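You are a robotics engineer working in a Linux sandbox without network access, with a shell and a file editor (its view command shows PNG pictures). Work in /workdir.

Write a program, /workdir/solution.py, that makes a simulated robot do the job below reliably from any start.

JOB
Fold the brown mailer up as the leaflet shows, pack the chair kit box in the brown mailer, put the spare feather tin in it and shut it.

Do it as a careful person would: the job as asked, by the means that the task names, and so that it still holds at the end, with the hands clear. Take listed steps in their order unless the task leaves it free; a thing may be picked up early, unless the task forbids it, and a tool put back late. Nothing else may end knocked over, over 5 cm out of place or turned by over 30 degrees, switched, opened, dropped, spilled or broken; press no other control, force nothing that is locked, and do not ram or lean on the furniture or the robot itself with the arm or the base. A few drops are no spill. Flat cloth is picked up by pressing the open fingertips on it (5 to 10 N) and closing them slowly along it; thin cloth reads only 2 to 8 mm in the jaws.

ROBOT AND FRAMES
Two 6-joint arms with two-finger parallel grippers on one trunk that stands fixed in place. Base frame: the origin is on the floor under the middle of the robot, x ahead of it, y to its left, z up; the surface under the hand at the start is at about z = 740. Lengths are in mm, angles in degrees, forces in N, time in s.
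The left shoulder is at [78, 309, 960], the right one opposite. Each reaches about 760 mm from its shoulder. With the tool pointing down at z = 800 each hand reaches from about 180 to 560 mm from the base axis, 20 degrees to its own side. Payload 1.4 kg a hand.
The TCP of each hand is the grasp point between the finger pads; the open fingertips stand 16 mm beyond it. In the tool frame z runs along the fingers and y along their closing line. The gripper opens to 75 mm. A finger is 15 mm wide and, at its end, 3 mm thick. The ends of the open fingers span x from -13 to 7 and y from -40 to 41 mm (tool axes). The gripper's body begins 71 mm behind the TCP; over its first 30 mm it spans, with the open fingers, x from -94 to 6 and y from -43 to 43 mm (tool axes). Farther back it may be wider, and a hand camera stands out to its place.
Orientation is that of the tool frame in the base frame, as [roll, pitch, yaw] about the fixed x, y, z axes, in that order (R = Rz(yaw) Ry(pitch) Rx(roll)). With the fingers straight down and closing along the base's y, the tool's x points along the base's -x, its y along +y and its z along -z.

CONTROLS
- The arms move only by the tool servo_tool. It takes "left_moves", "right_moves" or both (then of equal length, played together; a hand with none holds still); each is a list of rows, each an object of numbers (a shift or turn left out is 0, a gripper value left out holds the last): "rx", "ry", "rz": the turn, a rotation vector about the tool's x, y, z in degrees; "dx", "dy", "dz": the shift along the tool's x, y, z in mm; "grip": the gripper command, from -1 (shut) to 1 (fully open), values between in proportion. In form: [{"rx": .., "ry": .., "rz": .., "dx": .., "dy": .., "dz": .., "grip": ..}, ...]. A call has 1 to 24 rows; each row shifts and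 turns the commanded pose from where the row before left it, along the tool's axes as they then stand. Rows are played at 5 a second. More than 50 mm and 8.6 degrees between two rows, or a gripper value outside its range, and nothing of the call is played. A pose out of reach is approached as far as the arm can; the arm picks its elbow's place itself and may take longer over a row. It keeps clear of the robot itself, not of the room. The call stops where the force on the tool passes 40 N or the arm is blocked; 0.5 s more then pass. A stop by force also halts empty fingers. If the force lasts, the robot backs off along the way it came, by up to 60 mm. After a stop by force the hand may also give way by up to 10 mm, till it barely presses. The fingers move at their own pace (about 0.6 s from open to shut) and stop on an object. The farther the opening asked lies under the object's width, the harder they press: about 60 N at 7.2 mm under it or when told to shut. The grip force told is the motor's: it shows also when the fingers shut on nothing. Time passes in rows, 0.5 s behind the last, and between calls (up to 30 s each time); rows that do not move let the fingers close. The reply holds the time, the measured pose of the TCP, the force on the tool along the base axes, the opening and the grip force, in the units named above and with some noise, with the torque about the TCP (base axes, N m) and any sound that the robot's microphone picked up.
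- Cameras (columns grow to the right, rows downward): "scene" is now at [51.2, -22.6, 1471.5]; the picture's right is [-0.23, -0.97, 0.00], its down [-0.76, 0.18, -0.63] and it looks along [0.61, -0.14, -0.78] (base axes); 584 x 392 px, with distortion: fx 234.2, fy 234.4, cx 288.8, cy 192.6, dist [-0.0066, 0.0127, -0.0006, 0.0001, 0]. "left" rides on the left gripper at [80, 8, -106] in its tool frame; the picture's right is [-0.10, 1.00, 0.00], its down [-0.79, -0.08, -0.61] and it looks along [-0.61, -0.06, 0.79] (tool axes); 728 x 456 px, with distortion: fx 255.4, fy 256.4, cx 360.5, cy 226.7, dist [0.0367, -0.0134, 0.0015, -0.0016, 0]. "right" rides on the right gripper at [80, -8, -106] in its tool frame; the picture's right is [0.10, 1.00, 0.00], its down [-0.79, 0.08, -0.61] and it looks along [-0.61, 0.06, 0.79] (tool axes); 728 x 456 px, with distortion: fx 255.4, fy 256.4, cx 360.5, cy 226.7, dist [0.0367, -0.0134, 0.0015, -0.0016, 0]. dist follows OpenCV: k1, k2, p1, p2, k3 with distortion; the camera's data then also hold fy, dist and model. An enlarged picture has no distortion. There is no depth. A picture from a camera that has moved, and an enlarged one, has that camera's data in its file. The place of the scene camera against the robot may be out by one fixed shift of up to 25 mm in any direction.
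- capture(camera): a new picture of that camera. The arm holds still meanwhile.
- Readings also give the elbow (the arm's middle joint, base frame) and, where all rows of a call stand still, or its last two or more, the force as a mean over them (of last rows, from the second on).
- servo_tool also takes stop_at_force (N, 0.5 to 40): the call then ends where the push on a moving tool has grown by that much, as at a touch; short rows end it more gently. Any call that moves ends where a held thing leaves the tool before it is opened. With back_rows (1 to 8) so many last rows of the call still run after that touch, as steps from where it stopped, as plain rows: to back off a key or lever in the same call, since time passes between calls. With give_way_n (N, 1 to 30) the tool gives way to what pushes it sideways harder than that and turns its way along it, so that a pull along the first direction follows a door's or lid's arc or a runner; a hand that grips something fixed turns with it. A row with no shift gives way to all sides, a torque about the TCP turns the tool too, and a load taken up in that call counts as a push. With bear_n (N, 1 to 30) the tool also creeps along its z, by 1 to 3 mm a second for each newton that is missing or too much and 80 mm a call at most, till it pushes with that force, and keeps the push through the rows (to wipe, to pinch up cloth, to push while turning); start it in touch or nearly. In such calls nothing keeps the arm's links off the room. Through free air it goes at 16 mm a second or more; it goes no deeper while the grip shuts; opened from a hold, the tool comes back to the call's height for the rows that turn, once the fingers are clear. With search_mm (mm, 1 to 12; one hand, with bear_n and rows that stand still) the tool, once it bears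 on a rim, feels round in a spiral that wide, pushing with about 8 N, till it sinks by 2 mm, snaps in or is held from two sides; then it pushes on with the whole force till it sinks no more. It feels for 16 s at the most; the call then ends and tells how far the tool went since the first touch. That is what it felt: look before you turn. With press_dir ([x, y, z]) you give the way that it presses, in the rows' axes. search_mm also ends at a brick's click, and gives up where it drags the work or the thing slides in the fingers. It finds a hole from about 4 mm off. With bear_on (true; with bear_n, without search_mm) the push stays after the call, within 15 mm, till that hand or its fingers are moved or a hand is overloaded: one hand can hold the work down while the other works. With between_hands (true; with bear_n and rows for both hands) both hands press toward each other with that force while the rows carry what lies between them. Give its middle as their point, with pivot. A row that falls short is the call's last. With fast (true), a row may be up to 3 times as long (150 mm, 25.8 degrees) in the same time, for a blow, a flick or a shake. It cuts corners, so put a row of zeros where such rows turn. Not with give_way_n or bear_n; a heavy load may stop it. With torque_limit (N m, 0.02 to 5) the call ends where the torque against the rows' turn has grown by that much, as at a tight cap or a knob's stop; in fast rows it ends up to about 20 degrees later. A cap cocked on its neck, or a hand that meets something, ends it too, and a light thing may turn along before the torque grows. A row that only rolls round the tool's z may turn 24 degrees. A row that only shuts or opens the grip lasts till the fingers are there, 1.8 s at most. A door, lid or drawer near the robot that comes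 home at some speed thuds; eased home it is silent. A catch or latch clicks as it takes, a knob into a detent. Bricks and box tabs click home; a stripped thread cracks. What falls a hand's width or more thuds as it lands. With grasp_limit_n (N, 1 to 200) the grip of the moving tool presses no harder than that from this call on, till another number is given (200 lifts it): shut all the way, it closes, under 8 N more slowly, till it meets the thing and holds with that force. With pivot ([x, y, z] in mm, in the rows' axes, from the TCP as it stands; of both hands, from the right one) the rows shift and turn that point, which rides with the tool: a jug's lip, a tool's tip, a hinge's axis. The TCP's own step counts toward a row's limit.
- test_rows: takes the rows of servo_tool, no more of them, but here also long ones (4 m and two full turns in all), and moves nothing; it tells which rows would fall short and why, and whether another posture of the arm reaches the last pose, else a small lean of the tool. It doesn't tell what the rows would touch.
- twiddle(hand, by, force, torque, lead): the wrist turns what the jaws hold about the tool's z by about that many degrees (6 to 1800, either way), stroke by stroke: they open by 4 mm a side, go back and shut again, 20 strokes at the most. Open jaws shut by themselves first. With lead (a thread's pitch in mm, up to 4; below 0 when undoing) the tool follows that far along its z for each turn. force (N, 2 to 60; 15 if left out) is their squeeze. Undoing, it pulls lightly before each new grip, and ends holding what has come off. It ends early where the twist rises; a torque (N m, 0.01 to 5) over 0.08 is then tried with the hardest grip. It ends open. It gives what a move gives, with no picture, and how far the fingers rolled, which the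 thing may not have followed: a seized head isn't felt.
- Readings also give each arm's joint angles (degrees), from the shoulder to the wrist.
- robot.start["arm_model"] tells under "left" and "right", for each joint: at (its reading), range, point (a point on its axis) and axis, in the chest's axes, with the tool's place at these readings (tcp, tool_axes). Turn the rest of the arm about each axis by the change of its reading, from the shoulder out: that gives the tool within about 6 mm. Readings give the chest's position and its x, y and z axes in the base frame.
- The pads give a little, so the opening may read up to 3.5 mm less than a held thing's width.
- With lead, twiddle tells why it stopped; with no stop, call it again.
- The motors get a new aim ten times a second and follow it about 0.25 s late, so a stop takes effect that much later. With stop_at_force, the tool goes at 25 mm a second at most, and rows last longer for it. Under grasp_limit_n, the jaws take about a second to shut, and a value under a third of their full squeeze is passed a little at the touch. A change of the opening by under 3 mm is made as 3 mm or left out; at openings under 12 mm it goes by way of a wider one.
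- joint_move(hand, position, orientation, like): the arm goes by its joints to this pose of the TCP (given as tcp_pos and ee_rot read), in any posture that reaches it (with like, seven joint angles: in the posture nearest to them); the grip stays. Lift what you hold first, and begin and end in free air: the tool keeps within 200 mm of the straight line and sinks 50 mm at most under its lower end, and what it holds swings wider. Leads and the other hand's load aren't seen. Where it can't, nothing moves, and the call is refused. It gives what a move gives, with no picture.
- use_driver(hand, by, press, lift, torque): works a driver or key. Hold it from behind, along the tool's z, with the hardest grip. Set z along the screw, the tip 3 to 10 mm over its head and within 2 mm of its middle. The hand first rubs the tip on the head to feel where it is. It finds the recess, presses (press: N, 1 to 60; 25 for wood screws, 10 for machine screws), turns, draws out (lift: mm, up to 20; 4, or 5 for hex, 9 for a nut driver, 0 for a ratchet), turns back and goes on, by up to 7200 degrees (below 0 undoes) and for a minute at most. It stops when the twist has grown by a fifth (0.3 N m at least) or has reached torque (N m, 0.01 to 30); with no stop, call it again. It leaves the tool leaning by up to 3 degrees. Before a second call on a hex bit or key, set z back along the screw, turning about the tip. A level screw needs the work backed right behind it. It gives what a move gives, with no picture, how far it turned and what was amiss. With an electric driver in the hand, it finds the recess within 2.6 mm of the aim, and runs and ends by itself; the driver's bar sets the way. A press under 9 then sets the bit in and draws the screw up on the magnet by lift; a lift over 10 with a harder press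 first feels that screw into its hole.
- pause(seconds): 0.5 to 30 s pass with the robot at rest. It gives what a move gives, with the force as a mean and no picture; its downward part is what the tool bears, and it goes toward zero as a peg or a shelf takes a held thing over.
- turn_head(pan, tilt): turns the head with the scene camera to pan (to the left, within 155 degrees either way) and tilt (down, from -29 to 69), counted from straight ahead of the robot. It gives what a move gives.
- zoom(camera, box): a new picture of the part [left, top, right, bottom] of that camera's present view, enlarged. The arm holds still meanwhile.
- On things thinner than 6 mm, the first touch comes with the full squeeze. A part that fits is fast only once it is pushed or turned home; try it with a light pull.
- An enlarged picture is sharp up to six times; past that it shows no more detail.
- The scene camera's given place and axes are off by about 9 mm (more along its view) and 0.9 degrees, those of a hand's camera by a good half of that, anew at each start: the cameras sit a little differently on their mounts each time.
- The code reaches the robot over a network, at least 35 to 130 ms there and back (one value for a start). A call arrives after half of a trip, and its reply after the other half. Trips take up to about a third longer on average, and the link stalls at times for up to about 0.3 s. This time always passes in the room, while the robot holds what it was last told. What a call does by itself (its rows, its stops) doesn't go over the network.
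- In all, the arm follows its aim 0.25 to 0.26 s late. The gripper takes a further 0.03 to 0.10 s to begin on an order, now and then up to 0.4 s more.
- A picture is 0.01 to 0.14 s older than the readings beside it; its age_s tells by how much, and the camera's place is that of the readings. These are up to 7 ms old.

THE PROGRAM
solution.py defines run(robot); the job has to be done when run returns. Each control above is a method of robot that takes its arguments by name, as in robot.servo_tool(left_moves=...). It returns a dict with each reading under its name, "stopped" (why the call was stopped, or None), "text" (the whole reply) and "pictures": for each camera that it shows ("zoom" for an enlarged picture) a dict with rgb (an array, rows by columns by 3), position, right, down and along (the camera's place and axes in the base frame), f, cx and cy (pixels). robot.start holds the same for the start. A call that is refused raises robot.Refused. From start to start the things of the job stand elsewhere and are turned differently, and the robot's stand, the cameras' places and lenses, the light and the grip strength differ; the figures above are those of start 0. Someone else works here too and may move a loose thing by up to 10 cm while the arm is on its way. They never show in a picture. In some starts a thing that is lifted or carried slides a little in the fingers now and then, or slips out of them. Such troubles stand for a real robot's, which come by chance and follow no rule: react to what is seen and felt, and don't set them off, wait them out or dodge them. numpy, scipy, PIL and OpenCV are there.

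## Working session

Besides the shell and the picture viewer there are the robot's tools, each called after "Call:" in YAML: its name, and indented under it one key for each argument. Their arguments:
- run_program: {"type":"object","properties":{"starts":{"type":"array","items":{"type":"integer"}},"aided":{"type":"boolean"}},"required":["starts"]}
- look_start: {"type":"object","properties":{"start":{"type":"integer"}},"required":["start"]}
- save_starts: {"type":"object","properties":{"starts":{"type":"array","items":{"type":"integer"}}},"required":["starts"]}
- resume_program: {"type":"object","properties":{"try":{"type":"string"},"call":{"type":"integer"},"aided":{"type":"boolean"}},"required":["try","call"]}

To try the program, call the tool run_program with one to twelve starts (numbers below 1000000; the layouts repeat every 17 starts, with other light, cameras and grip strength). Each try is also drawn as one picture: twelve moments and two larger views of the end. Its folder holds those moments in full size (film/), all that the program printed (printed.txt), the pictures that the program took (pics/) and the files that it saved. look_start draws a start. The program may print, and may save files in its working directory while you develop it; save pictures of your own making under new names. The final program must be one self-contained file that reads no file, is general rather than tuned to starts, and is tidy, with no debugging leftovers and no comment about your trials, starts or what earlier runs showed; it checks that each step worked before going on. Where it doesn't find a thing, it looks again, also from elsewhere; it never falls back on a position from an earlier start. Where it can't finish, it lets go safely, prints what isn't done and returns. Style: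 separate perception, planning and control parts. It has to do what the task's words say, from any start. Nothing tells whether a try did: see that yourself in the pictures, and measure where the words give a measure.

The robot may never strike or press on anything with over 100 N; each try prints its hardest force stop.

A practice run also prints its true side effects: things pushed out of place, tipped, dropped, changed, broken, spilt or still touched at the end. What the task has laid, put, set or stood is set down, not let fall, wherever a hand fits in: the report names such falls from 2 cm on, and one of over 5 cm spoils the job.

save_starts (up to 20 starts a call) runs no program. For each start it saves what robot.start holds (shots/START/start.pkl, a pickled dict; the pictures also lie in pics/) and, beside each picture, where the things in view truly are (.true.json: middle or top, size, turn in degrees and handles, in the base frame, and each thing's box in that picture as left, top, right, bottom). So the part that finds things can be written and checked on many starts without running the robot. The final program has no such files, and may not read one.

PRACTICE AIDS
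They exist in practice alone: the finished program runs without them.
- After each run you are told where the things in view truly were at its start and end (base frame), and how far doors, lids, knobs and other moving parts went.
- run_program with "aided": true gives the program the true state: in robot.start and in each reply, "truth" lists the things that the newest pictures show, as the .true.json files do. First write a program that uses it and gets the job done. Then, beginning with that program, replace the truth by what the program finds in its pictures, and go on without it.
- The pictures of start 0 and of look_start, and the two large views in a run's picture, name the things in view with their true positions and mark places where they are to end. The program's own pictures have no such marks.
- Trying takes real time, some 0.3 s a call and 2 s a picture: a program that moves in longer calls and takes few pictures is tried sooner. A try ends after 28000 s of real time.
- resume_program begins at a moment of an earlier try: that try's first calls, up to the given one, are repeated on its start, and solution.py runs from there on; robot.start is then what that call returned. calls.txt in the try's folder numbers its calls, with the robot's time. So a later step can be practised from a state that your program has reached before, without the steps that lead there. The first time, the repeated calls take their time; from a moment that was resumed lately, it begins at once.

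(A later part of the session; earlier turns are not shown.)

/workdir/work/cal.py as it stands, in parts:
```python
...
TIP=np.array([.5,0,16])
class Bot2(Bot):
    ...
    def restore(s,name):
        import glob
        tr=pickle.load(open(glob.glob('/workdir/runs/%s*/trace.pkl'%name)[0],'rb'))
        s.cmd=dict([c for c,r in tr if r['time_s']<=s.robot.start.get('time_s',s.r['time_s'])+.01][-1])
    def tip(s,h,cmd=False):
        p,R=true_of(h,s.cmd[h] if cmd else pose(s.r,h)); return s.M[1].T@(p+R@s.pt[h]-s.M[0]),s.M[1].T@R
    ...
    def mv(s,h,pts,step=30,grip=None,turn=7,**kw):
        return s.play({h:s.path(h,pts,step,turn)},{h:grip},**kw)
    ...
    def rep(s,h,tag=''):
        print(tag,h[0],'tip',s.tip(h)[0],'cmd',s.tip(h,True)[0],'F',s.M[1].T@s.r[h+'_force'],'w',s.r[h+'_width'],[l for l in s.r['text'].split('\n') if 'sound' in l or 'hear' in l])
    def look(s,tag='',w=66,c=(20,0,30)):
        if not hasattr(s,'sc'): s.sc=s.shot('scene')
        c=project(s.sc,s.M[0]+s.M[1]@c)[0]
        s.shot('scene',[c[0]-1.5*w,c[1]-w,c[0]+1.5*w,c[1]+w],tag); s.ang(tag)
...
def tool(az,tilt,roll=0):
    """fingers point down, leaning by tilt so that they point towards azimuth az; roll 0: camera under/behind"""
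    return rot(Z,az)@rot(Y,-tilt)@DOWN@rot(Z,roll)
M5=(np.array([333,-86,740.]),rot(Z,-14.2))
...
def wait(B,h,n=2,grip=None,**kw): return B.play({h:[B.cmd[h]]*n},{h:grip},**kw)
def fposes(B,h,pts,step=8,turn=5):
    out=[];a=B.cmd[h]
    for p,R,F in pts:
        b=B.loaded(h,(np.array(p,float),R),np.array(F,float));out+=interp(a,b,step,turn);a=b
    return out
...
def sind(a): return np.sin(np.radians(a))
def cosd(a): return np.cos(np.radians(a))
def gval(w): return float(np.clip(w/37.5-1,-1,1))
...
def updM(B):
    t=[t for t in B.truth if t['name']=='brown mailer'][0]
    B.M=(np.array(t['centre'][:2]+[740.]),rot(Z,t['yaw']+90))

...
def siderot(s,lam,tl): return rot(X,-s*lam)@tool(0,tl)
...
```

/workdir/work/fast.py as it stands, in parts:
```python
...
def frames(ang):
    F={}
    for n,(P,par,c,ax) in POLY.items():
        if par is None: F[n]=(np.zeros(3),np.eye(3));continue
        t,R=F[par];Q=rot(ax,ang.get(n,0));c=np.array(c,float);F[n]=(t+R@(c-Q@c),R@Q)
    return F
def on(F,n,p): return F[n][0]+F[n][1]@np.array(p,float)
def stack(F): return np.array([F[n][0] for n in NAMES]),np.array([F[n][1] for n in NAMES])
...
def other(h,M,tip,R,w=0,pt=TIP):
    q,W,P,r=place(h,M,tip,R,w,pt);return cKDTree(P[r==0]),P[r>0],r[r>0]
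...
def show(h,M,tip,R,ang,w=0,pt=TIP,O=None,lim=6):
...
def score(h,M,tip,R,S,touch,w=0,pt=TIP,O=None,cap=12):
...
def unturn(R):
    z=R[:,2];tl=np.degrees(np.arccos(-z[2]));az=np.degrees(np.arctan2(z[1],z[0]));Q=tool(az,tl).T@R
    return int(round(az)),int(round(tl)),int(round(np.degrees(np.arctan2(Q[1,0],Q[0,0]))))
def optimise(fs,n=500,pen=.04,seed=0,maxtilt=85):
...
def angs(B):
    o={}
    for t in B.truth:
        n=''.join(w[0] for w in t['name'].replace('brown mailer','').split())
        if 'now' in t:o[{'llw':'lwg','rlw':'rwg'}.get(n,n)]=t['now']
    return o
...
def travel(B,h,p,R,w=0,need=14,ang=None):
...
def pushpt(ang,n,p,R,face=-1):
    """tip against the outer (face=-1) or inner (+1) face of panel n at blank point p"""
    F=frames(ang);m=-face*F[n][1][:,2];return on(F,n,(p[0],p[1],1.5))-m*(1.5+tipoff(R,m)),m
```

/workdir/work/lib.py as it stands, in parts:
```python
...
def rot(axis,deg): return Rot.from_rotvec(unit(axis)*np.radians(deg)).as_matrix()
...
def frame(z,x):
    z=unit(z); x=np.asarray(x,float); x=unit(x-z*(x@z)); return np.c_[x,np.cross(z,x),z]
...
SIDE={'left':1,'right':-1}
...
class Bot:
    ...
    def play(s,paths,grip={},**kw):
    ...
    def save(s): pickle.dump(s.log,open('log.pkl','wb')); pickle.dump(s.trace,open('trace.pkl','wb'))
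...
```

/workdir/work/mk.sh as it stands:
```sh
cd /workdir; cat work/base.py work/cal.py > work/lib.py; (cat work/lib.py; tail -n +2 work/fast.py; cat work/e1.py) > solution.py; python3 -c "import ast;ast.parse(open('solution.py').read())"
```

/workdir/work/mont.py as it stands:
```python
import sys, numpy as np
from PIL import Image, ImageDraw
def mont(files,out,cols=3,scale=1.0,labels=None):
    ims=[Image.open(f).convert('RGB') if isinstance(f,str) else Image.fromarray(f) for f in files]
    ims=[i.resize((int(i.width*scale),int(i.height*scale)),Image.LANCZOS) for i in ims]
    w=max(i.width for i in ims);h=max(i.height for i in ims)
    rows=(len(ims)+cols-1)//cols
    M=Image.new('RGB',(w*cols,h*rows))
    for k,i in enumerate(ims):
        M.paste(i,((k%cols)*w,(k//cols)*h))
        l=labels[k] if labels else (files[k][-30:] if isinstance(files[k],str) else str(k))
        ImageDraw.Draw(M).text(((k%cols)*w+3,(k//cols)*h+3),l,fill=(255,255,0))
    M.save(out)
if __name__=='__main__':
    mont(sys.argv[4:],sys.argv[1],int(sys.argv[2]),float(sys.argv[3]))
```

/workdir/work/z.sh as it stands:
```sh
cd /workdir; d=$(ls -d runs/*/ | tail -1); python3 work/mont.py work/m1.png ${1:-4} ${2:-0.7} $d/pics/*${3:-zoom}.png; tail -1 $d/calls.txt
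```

View /workdir/start0/pics/000_scene.png

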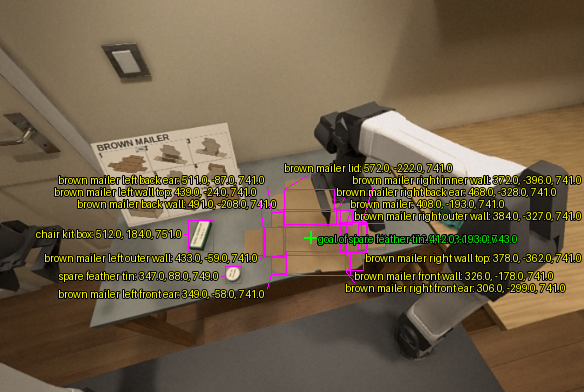

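```bash
cd /workdir; cat runs/077_start5/printed.txt | tail -30; python3 work/mont.py work/m1.png 2 0.9 runs/077_start5/pics/293_scene.png runs/077_start5/pics/338_zoom.png; ls runs/077_start5/film; python3 - <<'E'
import pickle
L=pickle.load(open('/workdir/runs/077_start5/log.pkl','rb'))
for t in L[-1]['truth']: print({k:v for k,v in t.items() if k not in ('box',)})
E
```

```text
held M[371.0, -136.0, 742.0] -87.0 t0 riw=100 row=90 rfe=90 rbe=90 rwt=80 lfe=-1 fw=91 low=0 rlwg=16 bw=88 lbe=-29 lwt=1 llwg=1
 r tip [  -7.2 -100.8   31.4] cmd [  -6. -100.   32.] F [-3.7 -1.5  2.1] w 9.0 []
free M[371.0, -136.0, 743.0] -88.0 t1 riw=99 rfe=90 row=90 rwt=82 rbe=90 lfe=-1 rlwg=16 fw=91 llwg=1 low=0 bw=88 lwt=1 lbe=-29
 l tip [-26.8  73.2  38. ] cmd [-35.8  71.3  38.9] F [-2.7  2.4  2.2] w 0.0 []
ear M[373.0, -137.0, 743.0] -88.0 t1 riw=98 rfe=90 row=90 lfe=150 rwt=82 rbe=90 low=0 lbe=-29 fw=90 lwt=1 rlwg=16 llwg=1 bw=89
back M[373.0, -137.0, 743.0] -88.0 t1 riw=98 rfe=90 row=90 rwt=82 rbe=90 lwt=1 low=0 lfe=88 rlwg=16 fw=90 llwg=1 lbe=-29
 l tip [78.3 78.9 14.5] cmd [63.8 73.8 13.3] F [ 2.7 -0.7  1.3] w 0.0 []
ear M[366.0, -134.0, 744.0] -84.0 t2 riw=98 rfe=90 row=90 lbe=-140 rwt=83 rbe=90 bw=89 low=-2 rlwg=16 fw=90 llwg=1 lfe=88 lwt=1
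back M[368.0, -134.0, 744.0] -85.0 t2 riw=98 rfe=90 row=90 rwt=83 rbe=90 llwg=1 lbe=-81 rlwg=16 lwt=1 fw=90 low=-2 bw=89
tipped M[365.0, -135.0, 755.0] -86.0 t6 riw=98 rfe=90 row=90 rwt=83 rbe=90 lbe=-81 lwt=1 rlwg=16 llwg=1 low=-2 fw=90 bw=89
in l tip [ -8.3 221.5   9.5] cmd [ -8. 221.   9.] F [-1.   1.2  1.4] w 0.0 []
 r tip [  -7.5 -100.    30. ] cmd [ -29.  -104.4   14.9] F [-3.8 -0.6  9.3] w 8.6 []
down M[370.0, -136.0, 745.0] -87.0 t2 riw=98 rfe=90 row=90 rwt=83 liw=2 rbe=90 lwt=3 rlwg=16 low=5 fw=90 bw=89 lfe=88
w30 l tip [-10.9 100.9  71.3] cmd [-21.1  96.1  69.6] F [3.1 2.2 0.5] w 29.5 []
(90, 40) M[372.0, -139.0, 742.0] -87.0 t0 riw=98 rfe=90 row=90 lwt=27 rwt=82 liw=10 rbe=90 low=90 lfe=93 llwg=1 rlwg=16 lbe=-81 fw=90
w46 l tip [-11.4  98.   50.1] cmd [-26.4 114.7  29.1] F [-2.4  2.6  5.4] w 44.6 []
(90, 100) M[372.0, -140.0, 741.0] -88.0 t0 riw=98 rfe=90 row=90 lwt=99 rwt=82 lfe=94 low=90 rbe=90 liw=9 llwg=1 rlwg=16 lbe=-81 fw=90
w23 l tip [-9.  88.7 48.2] cmd [-14.   90.9  37.5] F [-5.2  7.7  6. ] w 25.6 []
(89, 145) M[372.0, -140.0, 741.0] -88.0 t0 riw=98 rfe=90 row=90 lwt=100 rwt=82 lfe=93 liw=37 low=90 rbe=90 llwg=1 rlwg=16 lbe=-81 fw=90
 l tip [ 3.4 82.8 19.7] cmd [ 2. 88. 14.] F [ 1.6 -0.2  1.4] w 37.4 []
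low M[373.0, -140.0, 741.0] -88.0 t0 liw=50 riw=98 rfe=90 row=90 low=90 lfe=92 rwt=82 lwt=100 rbe=90 lbe=-81 rlwg=16 fw=90 bw=89
 l tip [ 5.7 96.3 19.2] cmd [  2.  100.5  15. ] F [ 0.1 -2.6  1. ] w 9.4 []
in M[373.0, -140.0, 741.0] -88.0 t0 low=90 liw=109 riw=98 rfe=90 row=90 lfe=90 rwt=82 lwt=71 rbe=90 lbe=-81 rlwg=16 llwg=1 fw=90
  >> heard: click
 l tip [  5.6 102.1  18.9] cmd [  3.  110.6  13.3] F [-2.1  2.8  2.8] w 24.1 ['heard: click']
rolled M[374.0, -141.0, 743.0] -88.0 t1 low=90 liw=98 riw=97 rfe=90 row=90 lfe=90 rwt=84 lwt=82 rbe=90 lbe=-81 rlwg=16 fw=90 llwg=1
open M[373.0, -140.0, 742.0] -88.0 t0 lfe=90 riw=97 low=90 rfe=90 row=90 liw=97 rwt=83 lwt=82 rbe=90 lbe=-81 rlwg=16 llwg=1 fw=90
00_309s.png
01_309s.png
02_322s.png
03_322s.png
04_341s.png
05_341s.png
06_362s.png
07_362s.png
08_386s.png
09_386s.png
10_403s.png
11_403s.png
{'name': 'brown mailer', 'centre': [373.0, -140.0, 742.0], 'size': [206.0, 103.0, 3.0], 'yaw': -88.0, 'tilt': 0, 'foot_top_z': [740.0, 744.0]}
{'name': 'brown mailer inside', 'top': [377.0, -140.0, 743.0], 'size': [162.0, 76.0], 'yaw': -88.0}
{'name': 'spare feather tin', 'centre': [224.0, 109.0, 749.0], 'size': [45.0, 45.0, 19.0], 'yaw': 68.0, 'tilt': 0, 'foot_top_z': [740.0, 759.0]}
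{'name': 'brown mailer left front ear', 'centre': [340.0, -42.0, 774.0], 'handles': [[357.0, -41.0, 770.0]], 'moves': 'turns', 'axis': [0.01, 0.01, -1.0], 'pivot': [317.0, -43.0, 776.0], 'now': 89.5, 'shut_open': [90.0, 0.0]}
{'name': 'brown mailer right inner wall', 'centre': [377.0, -237.0, 776.0], 'handles': [[377.0, -237.0, 751.0]], 'moves': 'turns', 'axis': [-1.0, -0.04, 0.0], 'pivot': [377.0, -237.0, 807.0], 'now': 97.1, 'shut_open': [90.0, 0.0]}
{'name': 'brown mailer left outer wall', 'centre': [369.0, -37.0, 775.0], 'moves': 'turns', 'axis': [1.0, 0.04, 0.0], 'pivot': [369.0, -37.0, 742.0], 'now': 89.6, 'shut_open': [90.0, 0.0]}
{'name': 'brown mailer right front ear', 'centre': [349.0, -242.0, 773.0], 'handles': [[365.0, -241.0, 769.0]], 'moves': 'turns', 'axis': [-0.01, -0.01, 1.0], 'pivot': [326.0, -242.0, 775.0], 'now': 89.5, 'shut_open': [90.0, 0.0]}
{'name': 'brown mailer right outer wall', 'centre': [378.0, -244.0, 774.0], 'moves': 'turns', 'axis': [-1.0, -0.04, 0.0], 'pivot': [378.0, -243.0, 741.0], 'now': 89.7, 'shut_open': [90.0, 0.0]}
{'name': 'brown mailer left inner wall', 'centre': [369.0, -44.0, 777.0], 'handles': [[369.0, -44.0, 752.0]], 'moves': 'turns', 'axis': [1.0, 0.04, 0.0], 'pivot': [369.0, -44.0, 808.0], 'now': 97.0, 'shut_open': [90.0, 0.0]}
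{'name': 'brown mailer right wall top', 'centre': [378.0, -241.0, 807.0], 'moves': 'turns', 'axis': [-1.0, -0.04, 0.0], 'pivot': [378.0, -244.0, 806.0], 'now': 83.3, 'shut_open': [90.0, 0.0]}
{'name': 'brown mailer left wall top', 'centre': [369.0, -40.0, 808.0], 'moves': 'turns', 'axis': [1.0, 0.04, 0.0], 'pivot': [369.0, -37.0, 807.0], 'now': 82.3, 'shut_open': [90.0, 0.0]}
{'name': 'brown mailer right back ear', 'centre': [407.0, -239.0, 773.0], 'handles': [[390.0, -240.0, 769.0]], 'moves': 'turns', 'axis': [-0.02, 0.0, -1.0], 'pivot': [430.0, -238.0, 775.0], 'now': 89.5, 'shut_open': [90.0, 0.0]}
{'name': 'brown mailer left back ear', 'centre': [443.0, -34.0, 773.0], 'handles': [[459.0, -30.0, 769.0]], 'moves': 'turns', 'axis': [0.02, 0.0, 1.0], 'pivot': [421.0, -38.0, 776.0], 'now': -80.8, 'shut_open': [90.0, 0.0]}
{'name': 'brown mailer right lid wing', 'centre': [425.0, -254.0, 856.0], 'handles': [[420.0, -277.0, 866.0]], 'moves': 'turns', 'axis': [-0.01, 0.0, -1.0], 'pivot': [430.0, -230.0, 855.0], 'now': 15.6, 'shut_open': [90.0, 0.0]}
{'name': 'brown mailer left lid wing', 'centre': [421.0, -23.0, 857.0], 'handles': [[420.0, 1.0, 867.0]], 'moves': 'turns', 'axis': [0.01, 0.0, 1.0], 'pivot': [422.0, -46.0, 856.0], 'now': 0.8, 'shut_open': [90.0, 0.0]}
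{'name': 'brown mailer front wall', 'centre': [322.0, -143.0, 774.0], 'moves': 'turns', 'axis': [-0.04, 1.0, 0.0], 'pivot': [322.0, -142.0, 742.0], 'now': 89.5, 'shut_open': [90.0, 0.0]}
```

View /workdir/work/m1.png

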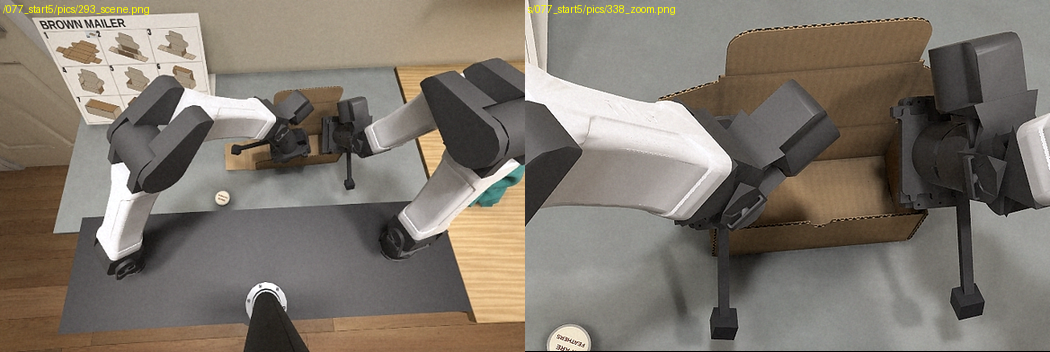

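```bash
cd /workdir/work; cat > t.py <<'E'
from fast import *; import lib; lib.pushpt=pushpt; lib.frames=frames; lib.on=on
BOX=dict(fw=90,bw=90,lfe=90,lbe=90,rfe=90,rbe=90,low=90,row=90,lwt=82,rwt=82,liw=98,riw=98)
def tuckpose(A,s,psi,flip,sd=30,ov=18):
    F=frames(A);R=F['tf'][1];e,n=R[:,0],R[:,2]
    z=-s*Y*cosd(psi)-e*sind(psi);x=np.cross(n,z);x*=-np.sign(x@e)*flip
    return on(F,'tf',(216.3+sd,s*(87.2-ov),1.5)),frame(z,x)
for M in [(np.array([373,-140,740.]),rot(Z,2)),(np.array([350,-140,740.]),rot(Z,20))]:
  for h,s in (('left',1),('right',-1)):
    for flip in (1,-1):
      for psi in (0,20,40):
        print(h,flip,psi,end=': ')
        for t in (0,45,90,125,140):
            A=dict(BOX,tf=t);p,R=tuckpose(A,s,psi,flip)
            o=show(h,M,p,R,A,3,lim=3);print(' '.join(k for k in o.replace('/f+ ','/f+').replace('/f- ','/f-').split() if not k.startswith('tf/')),end=' | ')
        print()
E
python3 t.py
```

```text
left 1 0: r23 b99 | r12 b99 | r-1 b81 | r-7 b94 lwg/body 1 | r-22 b99 lwg/f--1@59 lwg/body 1 | 
left 1 20: r36 b99 | r41 b99 | r-7 b29 | r-30 b52 fw/f-0@65 lfe/f-2@65 low/f--1@70 lwt/f-1@65 liw/f-1@65 | r-34 b76 fw/f+2@65 lfe/f+0@65 lfe/f--1@64 low/f+-1@67 low/f--1@70 lwt/f+-1@67 lwt/f--1@59 liw/f+0@65 liw/f-0@65 table/j4 1 table/fore 2 | 
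left 1 40: r51 b99 | r48 b99 | r-5 b-8 | r-39 b24 fw/f--1@65 fw/body -0 lfe/body 0 low/body -1 low/j6 0 lwt/body 1 lwt/j6 2 liw/body -1 table/j4 -4 table/fore -3 | r-44 b57 base/body -0 fw/f+0@65 fw/body -1 fw/j6 -2 lfe/body -0 lfe/j6 -3 lbe/body 1 low/f--1@81 low/body -1 low/j6 -7 lwt/f-0@81 lwt/body -1 lwt/j6 -5 liw/f--1@81 liw/body -1 liw/j6 0 table/body 3 table/j4 -49 table/j6 -13 table/fore -48 | 
left -1 0: r-62 b99 lwg/f+-0@55 lwg/f--0@59 lwg/body 0 | r-17 b99 lwg/f+-1@48 lwg/body 1 | r12 b99 lwg/f+-1@42 | r13 b99 l/f+-0@24 lwg/f+-1@59 lwg/body 1 | r13 b99 l/f+-1@22 lwg/f+-1@59 lwg/body 1 | 
left -1 20: r-31 b99 | r-2 b99 lwg/f+2@60 | r2 b76 lwg/f+3@51 | r-19 b99 lwg/f+-1@37 | r-25 b99 lwg/f+-0@42 | 
left -1 40: r-16 b99 | r0 b99 | r-5 b47 | r-37 b70 | r-45 b94 base/cam 1 fw/cam -1 lfe/cam -1 low/cam -0 liw/cam -0 lwg/f+-0@51 table/cam -3 table/j4 2 table/fore 3 | 
right 1 0: r-62 b99 | r-36 b99 | r-25 b99 | r-22 b99 rwg/body 1 | r-24 b99 rwg/f+-1@59 rwg/body 1 table/j5 -6 | 
right 1 20: r-3 b99 | r-23 b99 | r-21 b34 | r-77 b59 fw/f+0@65 rfe/f+2@65 row/f+-1@70 rwt/f+1@65 riw/f+1@65 table/j4 -24 table/fore -23 | r-76 b83 fw/f-2@65 rfe/f+-1@64 rfe/f-0@65 row/f+-1@70 row/f--1@67 rwt/f+-1@59 rwt/f--1@67 riw/f+0@65 riw/f-0@65 table/j4 -49 table/fore -48 | 
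right 1 40: r15 b99 | r19 b99 | r-38 b-15 | r-85 b37 fw/f+-1@65 fw/body -1 rfe/body -1 row/body -1 row/j6 0 rwt/body 1 rwt/j6 2 riw/body -1 table/j4 -26 table/fore -25 | r-89 b61 base/body -0 fw/f-0@65 fw/body -1 fw/j6 -2 rfe/body -1 rfe/j6 -3 rbe/body 1 row/f+-1@81 row/body -1 row/j6 -7 rwt/f+0@81 rwt/body -1 rwt/j6 -5 riw/f+-1@81 riw/body -1 riw/j6 0 table/body 3 table/j4 -74 table/j6 -13 table/fore -73 | 
right -1 0: r-38 b99 rwg/f+-0@48 rwg/f--0@59 rwg/body 0 | r-41 b99 rwg/f--1@48 rwg/body 1 | r-43 b99 rwg/f--1@42 rwg/body 1 | r-43 b99 l/f--0@24 rwg/f--1@59 rwg/body 1 | r-42 b99 l/f--1@22 rwg/f--1@59 rwg/body 1 | 
right -1 20: r4 b99 | r12 b99 rwg/f-2@61 | r-2 b87 rwg/f-3@51 | r-91 b99 rwg/f--1@38 | r-86 b99 rwg/f--0@42 | 
right -1 40: r17 b99 | r28 b99 | r-15 b55 | r-76 b92 table/j4 3 | r-85 b99 base/cam 1 fw/cam -1 rfe/cam -1 row/cam -0 riw/cam 1 rwg/f--0@51 table/cam -3 table/j4 -29 table/fore -28 | 
left 1 0: r12 b99 | r3 b10 | r-13 b-8 | r-21 b3 lwg/body 1 | r-22 b13 lwg/f--1@59 lwg/body 1 | 
left 1 20: r44 b99 | r30 b43 | r-11 b-44 | r-36 b-24 fw/f-0@65 lfe/f-2@65 low/f--1@70 lwt/f-1@65 liw/f-1@65 | r-41 b-5 fw/f+2@65 lfe/f+0@65 lfe/f--1@63 low/f+-1@67 low/f--1@70 lwt/f+-1@67 lwt/f--1@59 liw/f+0@65 liw/f-0@65 | 
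left 1 40: r67 b99 | r45 b37 | r-3 b-63 | r-43 b-35 fw/f--1@65 fw/body -0 lfe/body 0 low/body -1 low/j6 0 lwt/body 1 lwt/j6 2 liw/body -1 table/j4 -8 table/fore -7 | r-49 b-8 base/body -0 fw/f+0@65 fw/body -1 fw/j6 -2 lfe/body -0 lfe/j6 -3 lbe/body 1 low/f--1@81 low/body -1 low/j6 -7 lwt/f-0@81 lwt/body -1 lwt/j6 -5 liw/f--1@81 liw/body -1 liw/j6 0 table/body 3 table/j4 -49 table/j6 -13 table/fore -48 | 
left -1 0: r-62 b54 lwg/f+0@65 lwg/f--0@59 lwg/body 0 | r-17 b63 lwg/f+-1@48 lwg/body 1 | r-5 b34 lwg/f+-1@42 | r-3 b51 l/f+-0@24 lwg/f+-1@59 lwg/body 1 | r-3 b62 l/f+-1@22 lwg/f+-1@59 lwg/body 1 | 
left -1 20: r-49 b99 | r-12 b79 lwg/f+2@60 | r-12 b10 lwg/f+3@51 | r-31 b18 lwg/f+-1@38 | r-37 b27 lwg/f+-0@42 | 
left -1 40: r-40 b99 | r-15 b54 | r-13 b-32 | r-49 b-13 | r-56 b5 base/cam 1 fw/cam -1 lfe/cam -1 low/cam -0 liw/cam -0 lwg/f+-0@51 table/cam -3 | 
right 1 0: r-62 b99 | r-45 b99 | r-35 b99 | r-33 b99 rwg/body 1 | r-35 b99 rwg/f+-1@59 rwg/body 1 table/j5 -6 | 
right 1 20: r-28 b99 | r-53 b99 | r-22 b99 | r-48 b99 fw/f+0@65 rfe/f+2@65 row/f+-1@70 rwt/f+1@65 riw/f+1@65 table/j5 -11 | r-57 b99 fw/f-2@65 rfe/f+-1@64 rfe/f-0@65 row/f+-1@70 row/f--1@67 rwt/f+-1@59 rwt/f--1@67 riw/f+0@65 riw/f-0@65 table/j5 -31 table/j4 -25 table/fore -24 | 
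right 1 40: r-5 b99 | r-17 b99 | r-24 b25 | r-83 b58 fw/f+-1@65 fw/body -1 rfe/body -1 row/body -1 row/j6 0 rwt/body 1 rwt/j6 2 riw/body -1 table/j4 -49 table/fore -48 | r-83 b85 base/body -0 fw/f-0@65 fw/body -1 fw/j6 -2 rfe/body -1 rfe/j6 -3 rbe/body 1 row/f+-1@81 row/body -1 row/j6 -7 rwt/f+0@81 rwt/body -1 rwt/j6 -5 riw/f+-1@81 riw/body -1 riw/j6 0 table/body 3 table/j5 -5 table/j4 -85 table/j6 -13 table/fore -84 | 
right -1 0: r-50 b99 rwg/f+-0@67 rwg/f-0@68 rwg/body 0 | r-54 b99 rwg/f--1@48 rwg/body 1 | r-57 b99 rwg/f--1@42 rwg/body 1 | r-56 b99 l/f--0@24 rwg/f--1@59 rwg/body 1 | r-55 b99 l/f--1@22 rwg/f--1@59 rwg/body 1 | 
right -1 20: r-21 b99 | r-8 b99 rwg/f-2@60 | r-40 b99 rwg/f-3@51 | r-70 b99 rwg/f--1@38 | r-75 b99 rwg/f--0@42 | 
right -1 40: r-3 b99 | r25 b99 | r-4 b81 | r-89 b99 table/j4 -11 table/fore -10 | r-92 b99 base/cam 1 fw/cam -1 rfe/cam -1 row/cam -0 riw/cam 1 rwg/f--0@51 table/cam -3 table/j4 -33 table/fore -32 | 
```

```bash
cd /workdir/work; cat > t.py <<'E'
from fast import *; import lib; lib.pushpt=pushpt; lib.frames=frames; lib.on=on
BOX=dict(fw=90,bw=90,lfe=90,lbe=90,rfe=90,rbe=90,low=90,row=90,lwt=82,rwt=82,liw=98,riw=98)
def tuckpose(A,v,psi,flip,sd=28):
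    F=frames(A);R=F['tf'][1];e,n=R[:,0],R[:,2]
    z=-Y*sind(psi)-e*cosd(psi);x=np.cross(n,z);x*=np.sign(x@Y)*flip
    return on(F,'tf',(216.3+sd,v,1.5)),frame(z,x)
for M in [(np.array([373,-140,740.]),rot(Z,2)),(np.array([360,-170,740.]),rot(Z,15))]:
  O=other('right',M,np.array([-6,-100,32.]),siderot(-1,0,34),9)
  for h in ('left',):
    for flip in (1,-1):
      for psi in (0,20,40):
        print(h,flip,psi,end=': ')
        for l,t in ((0,0),(-30,45),(-55,95),(-65,125),(-30,70)):
            A=dict(BOX,tf=t,l=l);p,R=tuckpose(A,35,psi,flip)
            o=show(h,M,p,R,A,3,lim=3,O=O);print(' '.join(k for k in o.replace('/f+ ','/f+').replace('/f- ','/f-').split() if not k.startswith('tf/')),end=' | ')
        print()
E
python3 t.py
```

```text
left 1 0: unreachable | unreachable | r23 b99 other 2 | r39 b99 other -34 | r26 b99 other -7 | 
left 1 20: unreachable | unreachable | r68 b99 other 37 | r57 b99 other 27 | r65 b99 other 26 | 
left 1 40: r40 b99 other 76 | r56 b99 other 73 | r62 b99 other 70 | r49 b99 other 62 | r64 b99 other 58 | 
left -1 0: unreachable | unreachable | r-16 b99 other -2 | r-8 b99 other 3 | r-19 b99 other -18 | 
left -1 20: r-16 b99 other 73 | r-12 b99 other 58 | r-5 b99 other 27 | r4 b99 other 36 | r-8 b99 other 37 | 
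left -1 40: r-17 b99 other 106 | r-10 b99 other 103 | r-1 b99 other 84 | r9 b99 lwg/f+-0@65 other 89 | r-2 b99 other 87 | 
left 1 0: unreachable | unreachable | unreachable | r26 b99 other -30 | unreachable | 
left 1 20: unreachable | r16 b99 other 60 | r59 b99 other 37 | r43 b99 other 27 | r53 b99 other 48 | 
left 1 40: r51 b99 other 99 | r63 b99 other 96 | r74 b99 other 73 | r53 b99 other 62 | r73 b99 other 82 | 
left -1 0: unreachable | unreachable | r-36 b99 other 14 | r-32 b99 other 3 | r-41 b99 other 2 | 
left -1 20: r-34 b99 other 91 | r-29 b99 other 79 | r-21 b99 other 51 | r-9 b99 other 37 | r-25 b99 other 44 | 
left -1 40: r-36 b99 other 126 | r-27 b99 other 126 | r-13 b99 other 102 | r1 b84 lwg/f+-0@65 other 89 | r-15 b99 other 84 | 
```

```bash
cd /workdir/work; cat >> cal.py <<'E'
BOX=dict(fw=90,bw=90,lfe=90,lbe=90,rfe=90,rbe=90,low=90,row=90,lwt=82,rwt=82,liw=98,riw=98)
def tuckpose(l,t,v=50,psi=40,sd=26):
    F=frames(dict(BOX,l=l,tf=t));R=F['tf'][1];e,n=R[:,0],R[:,2]
    z=-Y*sind(psi)-e*cosd(psi);x=np.cross(n,z);x*=np.sign(x@Y)
    return on(F,'tf',(216.3+sd,v,1.5)),frame(z,x)
E
cat > e1.py <<'E'
def run(robot):
    B=Bot2(robot,M5);B.restore('077');h='right';L='left';B.M=(np.array([373,-140,740.]),rot(Z,2));B.known=dict(BOX,lbe=-81,rwg=16)
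    t,R=B.tip(L,True);B.mv(L,[t-75*R[:,2]]);B.look('up')
    p,R=tuckpose(0,0);travel(B,L,p-60*R[:,2],R,40);B.mv(L,[p],step=15);wait(B,L,4,-1,grasp_limit_n=30);B.rep(L);B.look('clamp');B.save()
    for k in ((-15,20),(-30,45)),((-45,75),(-55,100)),((-60,120),(-62,135)):
        B.mv(L,[tuckpose(*a) for a in k],step=12,turn=5);B.rep(L);B.rep(h);B.look(str(k[-1]))
    robot.pause(seconds=4)
    B.mv(L,[tuckpose(*a) for a in ((-52,110),(-35,80))],step=12,turn=5);wait(B,L,3,gval(45));B.look('open')
    t,R=B.tip(L,True);B.mv(L,[t-70*R[:,2]]);B.look('off');B.save()
E
bash mk.sh
```

```text
(no output)
```

Call:
resume_program:
  try: "077_start5"
  call: 296
  aided: true

```text
start 5: the program ran to its end; ended at 429 s after 21 calls; force stops 0; side effects: mailer right side is still touched; mailer right inner is still touched; picture: runs/080_start5/film.png
truly, at the start (base frame, mm): brown mailer middle [333.0, -86.0, 741.0], turned -104.0 degrees; chair kit box middle [415.0, 236.0, 751.0], turned 153.0 degrees; brown mailer inside top [337.0, -87.0, 743.0], turned -104.0 degrees; spare feather tin middle [224.0, 109.0, 749.0], turned 68.0 degrees; brown mailer front wall middle [252.0, -66.0, 741.0], turned to 0.0 degrees (shut 90.0, open 0.0); brown mailer back wall middle [415.0, -107.0, 741.0], turned to -0.0 degrees (shut 90.0, open 0.0); brown mailer left inner wall middle [384.0, 114.0, 741.0], turned to -0.0 degrees (shut 90.0, open 0.0); brown mailer right outer wall middle [300.0, -218.0, 741.0], turned to -0.0 degrees (shut 90.0, open 0.0); brown mailer right front ear middle [223.0, -185.0, 741.0], turned to -0.0 degrees (shut 90.0, open 0.0); brown mailer right back ear middle [383.0, -225.0, 741.0], turned to 0.0 degrees (shut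 90.0, open 0.0); brown mailer left wall top middle [375.0, 81.0, 741.0], turned to -0.0 degrees (shut 90.0, open 0.0); brown mailer right wall top middle [291.0, -253.0, 741.0], turned to -0.0 degrees (shut 90.0, open 0.0); brown mailer left outer wall middle [366.0, 46.0, 741.0], turned to -0.0 degrees (shut 90.0, open 0.0); brown mailer left front ear middle [283.0, 53.0, 741.0], turned to -0.0 degrees (shut 90.0, open 0.0); brown mailer left back ear middle [443.0, 13.0, 741.0], turned to 0.0 degrees (shut 90.0, open 0.0); brown mailer lid middle [495.0, -127.0, 741.0], turned to -0.0 degrees (shut 90.0, open 0.0)
truly, at the end (base frame, mm): brown mailer middle [376.0, -141.0, 742.0], turned -89.0 degrees; chair kit box middle [415.0, 236.0, 751.0], turned 153.0 degrees; brown mailer inside top [380.0, -141.0, 743.0], turned -89.0 degrees; spare feather tin middle [224.0, 109.0, 749.0], turned 68.0 degrees; brown mailer right inner wall middle [378.0, -238.0, 776.0], turned to 97.2 degrees (shut 90.0, open 0.0); brown mailer right front ear middle [349.0, -242.0, 773.0], turned to 89.5 degrees (shut 90.0, open 0.0); brown mailer right outer wall middle [378.0, -244.0, 774.0], turned to 89.7 degrees (shut 90.0, open 0.0); brown mailer right wall top middle [378.0, -241.0, 807.0], turned to 83.2 degrees (shut 90.0, open 0.0); brown mailer right back ear middle [409.0, -240.0, 774.0], turned to 89.4 degrees (shut 90.0, open 0.0); brown mailer left lid wing middle [450.0, -24.0, 851.0], turned to 0.7 degrees (shut 90.0, open 0.0); brown mailer front wall middle [324.0, -142.0, 774.0], turned to 89.6 degrees (shut 90.0, open 0.0); brown mailer right lid wing middle [449.0, -255.0, 854.0], turned to 15.6 degrees (shut 90.0, open 0.0); brown mailer tuck flap middle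 [453.0, -140.0, 916.0], turned to 73.5 degrees (shut 90.0, open 0.0); brown mailer back wall middle [429.0, -140.0, 774.0], turned to 87.3 degrees (shut 90.0, open 0.0); brown mailer lid middle [453.0, -140.0, 851.0], turned to -23.6 degrees (shut 90.0, open 0.0); brown mailer left wall top middle [374.0, -41.0, 807.0], turned to 82.3 degrees (shut 90.0, open 0.0)
truly, parts that move: brown mailer front wall turns from 90 (shut) to 0 (open) degrees: 0 at the start, 0 to 90.5 on the way, 89.6 at the end; brown mailer back wall turns from 90 (shut) to 0 (open) degrees: -0 at the start, -0 to 89.2 on the way, 87.3 at the end; brown mailer left inner wall turns from 90 (shut) to 0 (open) degrees: -0 at the start, -1.2 to 109.3 on the way, 97 at the end; brown mailer right outer wall turns from 90 (shut) to 0 (open) degrees: -0 at the start, -0 to 90.3 on the way, 89.7 at the end; brown mailer right front ear turns from 90 (shut) to 0 (open) degrees: -0 at the start, -0 to 89.8 on the way, 89.5 at the end; brown mailer right back ear turns from 90 (shut) to 0 (open) degrees: 0 at the start, 0 to 89.8 on the way, 89.4 at the end; brown mailer left wall top turns from 90 (shut) to 0 (open) degrees: -0 at the start, -1.5 to 100 on the way, 82.3 at the end; brown mailer right wall top turns from 90 (shut) to 0 (open) degrees: -0 at the start, -0 to 83.5 on the way, 83.2 at the end
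up M[373.0, -140.0, 742.0] -88.0 t0 riw=97 rfe=90 row=90 rwt=83 rbe=90 lwt=82 lfe=89 liw=97 low=90 rlwg=16 fw=90 llwg=1 bw=89
 l tip [ 52.7  49.6 192.1] cmd [ 51.5  50.  192.3] F [ 2.4 -2.   1.8] w 2.2 []
clamp M[373.0, -140.0, 742.0] -88.0 t0 riw=97 rfe=90 row=90 rwt=83 rbe=90 tf=1 rlwg=16 llwg=1 fw=90 bw=89 lwt=82 lbe=-81
 l tip [ 82.2  49.7 186.8] cmd [ 94.7  50.  178. ] F [-2.3  2.5  3.3] w 2.5 []
 r tip [ -5.6 -99.2  29.8] cmd [ -29.  -100.8   14.9] F [-0.6  0.   8.2] w 8.6 []
(-30, 45) M[375.0, -140.0, 741.0] -88.0 t0 riw=97 rfe=90 row=90 rwt=83 rbe=89 tf=25 llwg=1 l=-8 fw=90 rlwg=16 bw=83 lwt=82 lbe=-81
 l tip [114.9  46.9 154.4] cmd [114.9  50.  142.1] F [-2.4  3.6  4.8] w 2.5 []
 r tip [ -5.5 -99.3  29.8] cmd [ -29.  -100.8   14.9] F [-0.7 -1.6  7.9] w 8.6 []
(-55, 100) M[376.0, -140.0, 742.0] -89.0 t0 riw=97 rfe=90 row=90 rwt=83 rbe=89 tf=90 llwg=1 l=-38 fw=90 bw=82 rlwg=16 lbe=-80 lwt=82
 l tip [117.5  47.3 133. ] cmd [114.8  50.  121. ] F [-1.4  1.8  5.5] w 2.5 []
 r tip [ -5.3 -99.6  30.1] cmd [ -29.  -100.8   14.9] F [-1.6 -1.1  7.6] w 8.6 []
(-62, 135) M[376.0, -141.0, 742.0] -89.0 t0 riw=97 rfe=90 row=90 rwt=83 rbe=89 tf=127 llwg=1 l=-45 fw=90 lbe=-80 bw=82 rlwg=16 lwt=82
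open M[376.0, -141.0, 742.0] -89.0 t0 riw=97 rfe=90 row=90 rwt=83 rbe=89 tf=74 llwg=1 l=-24 fw=90 rlwg=16 bw=87 lwt=82 lbe=-79
off M[376.0, -141.0, 742.0] -89.0 t0 riw=97 rfe=90 row=90 rwt=83 rbe=89 llwg=1 fw=90 rlwg=16 tf=74 bw=87 l=-24 lwt=82 liw=97
```

```bash
cd /workdir/work; cat > t.py <<'E'
from fast import *; import lib; lib.pushpt=pushpt; lib.frames=frames; lib.on=on
import sys
M=(np.array([376,-141,740.]),rot(Z,1))
KEYS=[(-20,-24),(10,-16),(45,-16),(80,-22),(110,-28),(140,-35),(170,-40)]
h=sys.argv[1];s=SIDE[h];n=h[0]+'wg';o='left' if s<0 else 'right'
O=other(o,M,np.array([-6,-s*100,32.]),siderot(-s,0,34),9)
def mk(th,l):
    A=dict(BOX,bw=87,tf=74,l=l,**{n:th});Sa=stack(frames(A if th>0 else dict(A,**{n:0})))
    def f(R):
        p,m=pushpt(A,n,(116.5+56,s*(92.3+42)),R)
        return score(h,M,p,R,Sa,[n] if th>0 else [],O=O)
    return f
best,sc=optimise([mk(*k) for k in KEYS],n=350)
for (th,l),R,c in zip(KEYS,best,sc):
    A=dict(BOX,bw=87,tf=74,l=l,**{n:th});p,m=pushpt(A,n,(116.5+56,s*(92.3+42)),R)
    print(th,unturn(R),'%.1f'%c,p,'zm %.2f'%(R[:,2]@m),show(h,M,p,R,A,O=O))
E
(python3 t.py left > l.txt & python3 t.py right > r.txt; wait); cat l.txt r.txt
```

```text
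-20 (-95, 88, -49) 12.0 [ 98.  129.8 107.3] zm -0.28 r10 b99 lwg/f+ -1@14 lwg/f- -1@14 other 234
10 (-95, 88, -49) 12.0 [ 72.  134.7 119.7] zm 0.25 r10 b99 lwg/f+ 2@0 lwg/f- -0@0 other 224
45 (-93, 87, -48) 12.0 [ 48.2 125.3 127.9] zm 0.73 r15 b99 lwg/f+ 2@0 lwg/f- 0@0 other 206
80 (-89, 87, -47) 12.0 [ 41.4 101.8 134.5] zm 0.97 r23 b99 lwg/f+ 1@0 lwg/f- 0@0 other 180
110 (-84, 84, -45) 12.0 [ 49.2  80.2 135.2] zm 0.98 r29 b99 lwg/f+ -0@-0 lwg/f- 0@-0 other 163
140 (-82, 84, -43) 12.0 [ 66.   62.4 128.8] zm 0.77 r31 b99 lwg/f+ 0@0 lwg/f- 2@0 other 156
170 (-76, 83, -40) 6.9 [ 84.8  51.6 115.1] zm 0.42 r29 b99 lwg/f+ 0@0 lwg/f- 2@0 other 160
-20 (83, 68, 122) 6.6 [  98.5 -129.6  107.1] zm -0.57 r7 b99 rwg/f+ -1@3 rwg/f- -1@3 other 206
10 (98, 51, 156) 0.7 [  73.  -134.9  119.4] zm 0.03 r2 b99 rwg/f+ 2@0 rwg/f- -0@0 other 184
45 (89, 48, 150) 12.0 [  49.8 -127.   127.4] zm 0.36 r19 b99 rwg/f+ 1@-0 rwg/f- 0@-0 other 157
80 (87, 46, 149) 12.0 [  42.  -105.5  134.2] zm 0.66 r27 b99 rwg/f+ -0@-0 rwg/f- 0@-0 other 132
110 (81, 45, 145) 12.0 [ 48.5 -82.3 135.6] zm 0.81 r38 b99 rwg/f+ 0@-0 rwg/f- 1@-0 other 104
140 (79, 45, 144) 12.0 [ 66.1 -62.3 128.7] zm 0.86 r43 b99 rwg/f+ 0@0 rwg/f- 1@0 other 83
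170 (74, 45, 140) 6.1 [ 83.8 -51.9 116.1] zm 0.74 r44 b99 rwg/f+ 0@0 rwg/f- 1@0 other 70
```

```bash
cd /workdir/work; cat >> cal.py <<'E'
WKEYS=[(-25,0,0),(10,8,4),(45,8,3.5),(80,2,3),(110,-4,3),(140,-11,3),(170,-16,3)]
WING={'left':[(-88,80,-49),(-88,80,-49),(-88,80,-48),(-85,80,-47),(-82,78,-45),(-78,78,-43),(-72,78,-40)],
 'right':[(83,62,130),(90,55,145),(89,48,150),(87,46,149),(81,45,145),(79,45,144),(74,45,140)]}
def fold_wing(B,h,hold=4):
    s=SIDE[h];n=h[0]+'wg';B.known=dict(B.known,**angs(B));A=dict(B.known);B.pt[h]=TIP
    def pt(k,f=1):
        th,dl,F=WKEYS[k];R=tool(*WING[h][k]);th+=A.get(n,0)*(k==0)
        p,m=pushpt(dict(A,l=A['l']+dl,**{n:th}),n,(116.5+56,s*(92.3+42)),R);return p,R,f*F*m
    q,R,F=pt(0);travel(B,h,q-40*R[:,2],R);B.mv(h,[q]);B.look('at');B.save()
    for ks in((1,2),(3,4),(5,6)):B.play({h:fposes(B,h,[pt(k) for k in ks],10)});B.rep(h);B.look('w')
    B.robot.pause(seconds=hold)
    B.play({h:fposes(B,h,[pt(k,0) for k in(5,4,3)],15)});t,R=B.tip(h,True);B.mv(h,[t-60*R[:,2]]);B.look('back');B.save()
E
cat > e1.py <<'E'
def run(robot):
    B=Bot2(robot,M5);B.restore('080');h='right';L='left';B.M=(np.array([376,-141,740.]),rot(Z,1));B.known=dict(BOX,lbe=-81,rwg=16,tf=74,l=-24,bw=87);B.look('s')
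    fold_wing(B,L)
    R=siderot(1,0,34);p=np.array([-6,100,32.]);travel(B,L,p-65*R[:,2],R,40);B.mv(L,[p],step=14);wait(B,L,4,-1,grasp_limit_n=40)
    B.play({L:fposes(B,L,[(p-2*Z,R,-6*Z)],4)});B.rep(L)
    R=siderot(-1,0,34);p=np.array([-6,-100,32.]);B.mv(h,[p],step=8);wait(B,h,3,gval(40));B.mv(h,[p-70*R[:,2]]);B.look('swap');updM(B);B.save()
    fold_wing(B,h)
E
bash mk.sh; tail -1 ../runs/080_start5/calls.txt
```

```text
317 428.7 s zoom
```

Call:
resume_program:
  try: "080_start5"
  call: 317
  aided: true

```text
start 5: the program ran to its end; ended at 489 s after 42 calls; force stops 0; side effects: mailer left side is still touched; mailer left inner is still touched; picture: runs/081_start5/film.png
truly, at the start (base frame, mm): brown mailer middle [333.0, -86.0, 741.0], turned -104.0 degrees; chair kit box middle [415.0, 236.0, 751.0], turned 153.0 degrees; brown mailer inside top [337.0, -87.0, 743.0], turned -104.0 degrees; spare feather tin middle [224.0, 109.0, 749.0], turned 68.0 degrees; brown mailer front wall middle [252.0, -66.0, 741.0], turned to 0.0 degrees (shut 90.0, open 0.0); brown mailer back wall middle [415.0, -107.0, 741.0], turned to -0.0 degrees (shut 90.0, open 0.0); brown mailer left inner wall middle [384.0, 114.0, 741.0], turned to -0.0 degrees (shut 90.0, open 0.0); brown mailer right outer wall middle [300.0, -218.0, 741.0], turned to -0.0 degrees (shut 90.0, open 0.0); brown mailer right front ear middle [223.0, -185.0, 741.0], turned to -0.0 degrees (shut 90.0, open 0.0); brown mailer right back ear middle [383.0, -225.0, 741.0], turned to 0.0 degrees (shut 90.0, open 0.0); brown mailer left wall top middle [375.0, 81.0, 741.0], turned to -0.0 degrees (shut 90.0, open 0.0); brown mailer right wall top middle [291.0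, -253.0, 741.0], turned to -0.0 degrees (shut 90.0, open 0.0); brown mailer left outer wall middle [366.0, 46.0, 741.0], turned to -0.0 degrees (shut 90.0, open 0.0); brown mailer left front ear middle [283.0, 53.0, 741.0], turned to -0.0 degrees (shut 90.0, open 0.0); brown mailer left back ear middle [443.0, 13.0, 741.0], turned to 0.0 degrees (shut 90.0, open 0.0); brown mailer lid middle [495.0, -127.0, 741.0], turned to -0.0 degrees (shut 90.0, open 0.0)
truly, at the end (base frame, mm): brown mailer middle [371.0, -142.0, 742.0], turned -88.0 degrees; chair kit box middle [415.0, 236.0, 751.0], turned 153.0 degrees; brown mailer inside top [375.0, -142.0, 743.0], turned -88.0 degrees; spare feather tin middle [224.0, 109.0, 749.0], turned 68.0 degrees; brown mailer left inner wall middle [367.0, -45.0, 776.0], turned to 96.8 degrees (shut 90.0, open 0.0); brown mailer left outer wall middle [367.0, -38.0, 774.0], turned to 89.7 degrees (shut 90.0, open 0.0); brown mailer left wall top middle [367.0, -42.0, 807.0], turned to 83.7 degrees (shut 90.0, open 0.0); brown mailer left front ear middle [338.0, -43.0, 773.0], turned to 89.5 degrees (shut 90.0, open 0.0); brown mailer left back ear middle [442.0, -36.0, 772.0], turned to -80.9 degrees (shut 90.0, open 0.0); brown mailer right lid wing middle [424.0, -229.0, 862.0], turned to 97.4 degrees (shut 90.0, open 0.0); brown mailer left lid wing middle [435.0, -24.0, 854.0], turned to 9.8 degrees (shut 90.0, open 0.0); brown mailer front wall middle [319.0, -144.0, 774.0], turned to 89.7 degrees (shut 90.0, open 0.0); brown mailer back wall middle [423.0, -140.0, 774.0], turned to 87.8 degrees (shut 90.0, open 0.0); brown mailer right wall top middle [374.0, -242.0, 808.0], turned to 81.9 degrees (shut 90.0, open 0.0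); brown mailer lid middle [443.0, -139.0, 853.0], turned to -19.4 degrees (shut 90.0, open 0.0); brown mailer right outer wall middle [375.0, -245.0, 775.0], turned to 89.6 degrees (shut 90.0, open 0.0)
truly, parts that move: brown mailer front wall turns from 90 (shut) to 0 (open) degrees: 0 at the start, 0 to 89.7 on the way, 89.7 at the end; brown mailer back wall turns from 90 (shut) to 0 (open) degrees: -0 at the start, -0 to 91.2 on the way, 87.8 at the end; brown mailer left inner wall turns from 90 (shut) to 0 (open) degrees: -0 at the start, -0 to 97.7 on the way, 96.8 at the end; brown mailer right outer wall turns from 90 (shut) to 0 (open) degrees: -0 at the start, -0 to 90.4 on the way, 89.6 at the end; brown mailer right front ear turns from 90 (shut) to 0 (open) degrees: -0 at the start, -0 to 89.9 on the way, 89.5 at the end; brown mailer right back ear turns from 90 (shut) to 0 (open) degrees: 0 at the start, 0 to 0 on the way, 0 at the end; brown mailer left wall top turns from 90 (shut) to 0 (open) degrees: -0 at the start, -0 to 84.2 on the way, 83.7 at the end; brown mailer right wall top turns from 90 (shut) to 0 (open) degrees: -0 at the start, -0 to 84 on the way, 81.9 at the end
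s M[376.0, -141.0, 742.0] -89.0 t0 riw=97 rfe=90 row=90 rwt=83 llwg=1 fw=90 rlwg=16 tf=74 bw=87 l=-24 lwt=82 liw=97
at M[376.0, -141.0, 742.0] -89.0 t0 riw=97 rfe=90 row=90 rwt=83 llwg=1 lbe=-79 fw=90 rlwg=16 lwt=82 bw=88 low=90 liw=97
 l tip [ 47.6 124.8 123.5] cmd [ 36.3 119.2 130. ] F [ 3.1  0.1 -1.7] w 0.0 []
w M[373.0, -140.0, 744.0] -87.0 t2 riw=97 rfe=90 row=90 rwt=84 llwg=14 lwt=82 lbe=-79 rlwg=16 fw=90 low=90 liw=97 bw=91
 l tip [ 55.9  87.2 133.6] cmd [ 48.3  76.5 136.8] F [ 0.3  6.2 -2.4] w 0.0 []
w M[374.0, -140.0, 745.0] -87.0 t2 riw=96 rfe=90 row=90 llwg=22 rwt=84 lwt=82 lbe=-79 rlwg=16 fw=90 l=-8 liw=97 low=90
 l tip [ 98.6  59.6 118.8] cmd [ 89.3  57.  106.1] F [-2.4  4.4  5. ] w 0.0 []
w M[378.0, -147.0, 741.0] -89.0 t0 riw=97 rfe=90 row=90 rwt=83 llwg=20 l=-11 lbe=-79 rlwg=16 fw=90 lwt=82 tf=73 bw=91
back M[371.0, -144.0, 741.0] -86.0 t0 riw=97 row=90 rfe=90 rwt=83 llwg=10 rlwg=16 fw=90 bw=91 lwt=82 lbe=-79 low=90 l=-14
 l tip [ -3.5 100.   30.8] cmd [-19.8 116.7   6.7] F [ 1.6 -3.7  7. ] w 9.0 []
swap M[372.0, -142.0, 742.0] -87.0 t0 liw=97 low=90 lwt=84 lfe=90 rwt=82 rfe=90 lbe=-79 riw=97 row=90 llwg=10 rlwg=16 fw=90
at M[371.0, -142.0, 742.0] -88.0 t0 liw=97 low=90 lwt=84 lfe=90 rlwg=16 lbe=-79 llwg=10 rwt=82 fw=90 bw=91 row=90 riw=97
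 r tip [  28.6 -125.5  121.1] cmd [  21.4 -120.   125.5] F [ 3.  -2.3 -2. ] w 0.0 []
w M[368.0, -143.0, 743.0] -89.0 t1 liw=96 low=90 lwt=84 lfe=90 rlwg=40 lbe=-81 rwt=82 llwg=10 row=90 riw=97 fw=90 bw=91
 r tip [ 26.1 -83.3 130.4] cmd [ 27.1 -77.7 133.8] F [-3.8  1.8  0.4] w 0.0 []
w M[369.0, -143.0, 743.0] -89.0 t1 liw=96 low=90 lwt=84 rlwg=109 lfe=90 rwt=82 lbe=-82 llwg=10 l=-17 riw=97 row=90 tf=73
 r tip [ 68.5 -55.4 122.7] cmd [ 71.6 -54.1 120.8] F [ 1.7 -2.1  0.1] w 0.0 []
w M[370.0, -142.0, 742.0] -88.0 t0 liw=97 low=90 rlwg=169 lwt=84 lfe=89 l=-26 lbe=-81 tf=73 rwt=82 llwg=10 fw=90 bw=86
back M[371.0, -142.0, 742.0] -88.0 t0 liw=97 low=90 lwt=84 lfe=90 lbe=-81 rlwg=97 llwg=10 fw=90 bw=88 rwt=82 l=-19 row=90
```

```bash
cd /workdir; bash work/z.sh 4 0.66
```

```text
359 489.1 s zoom
```

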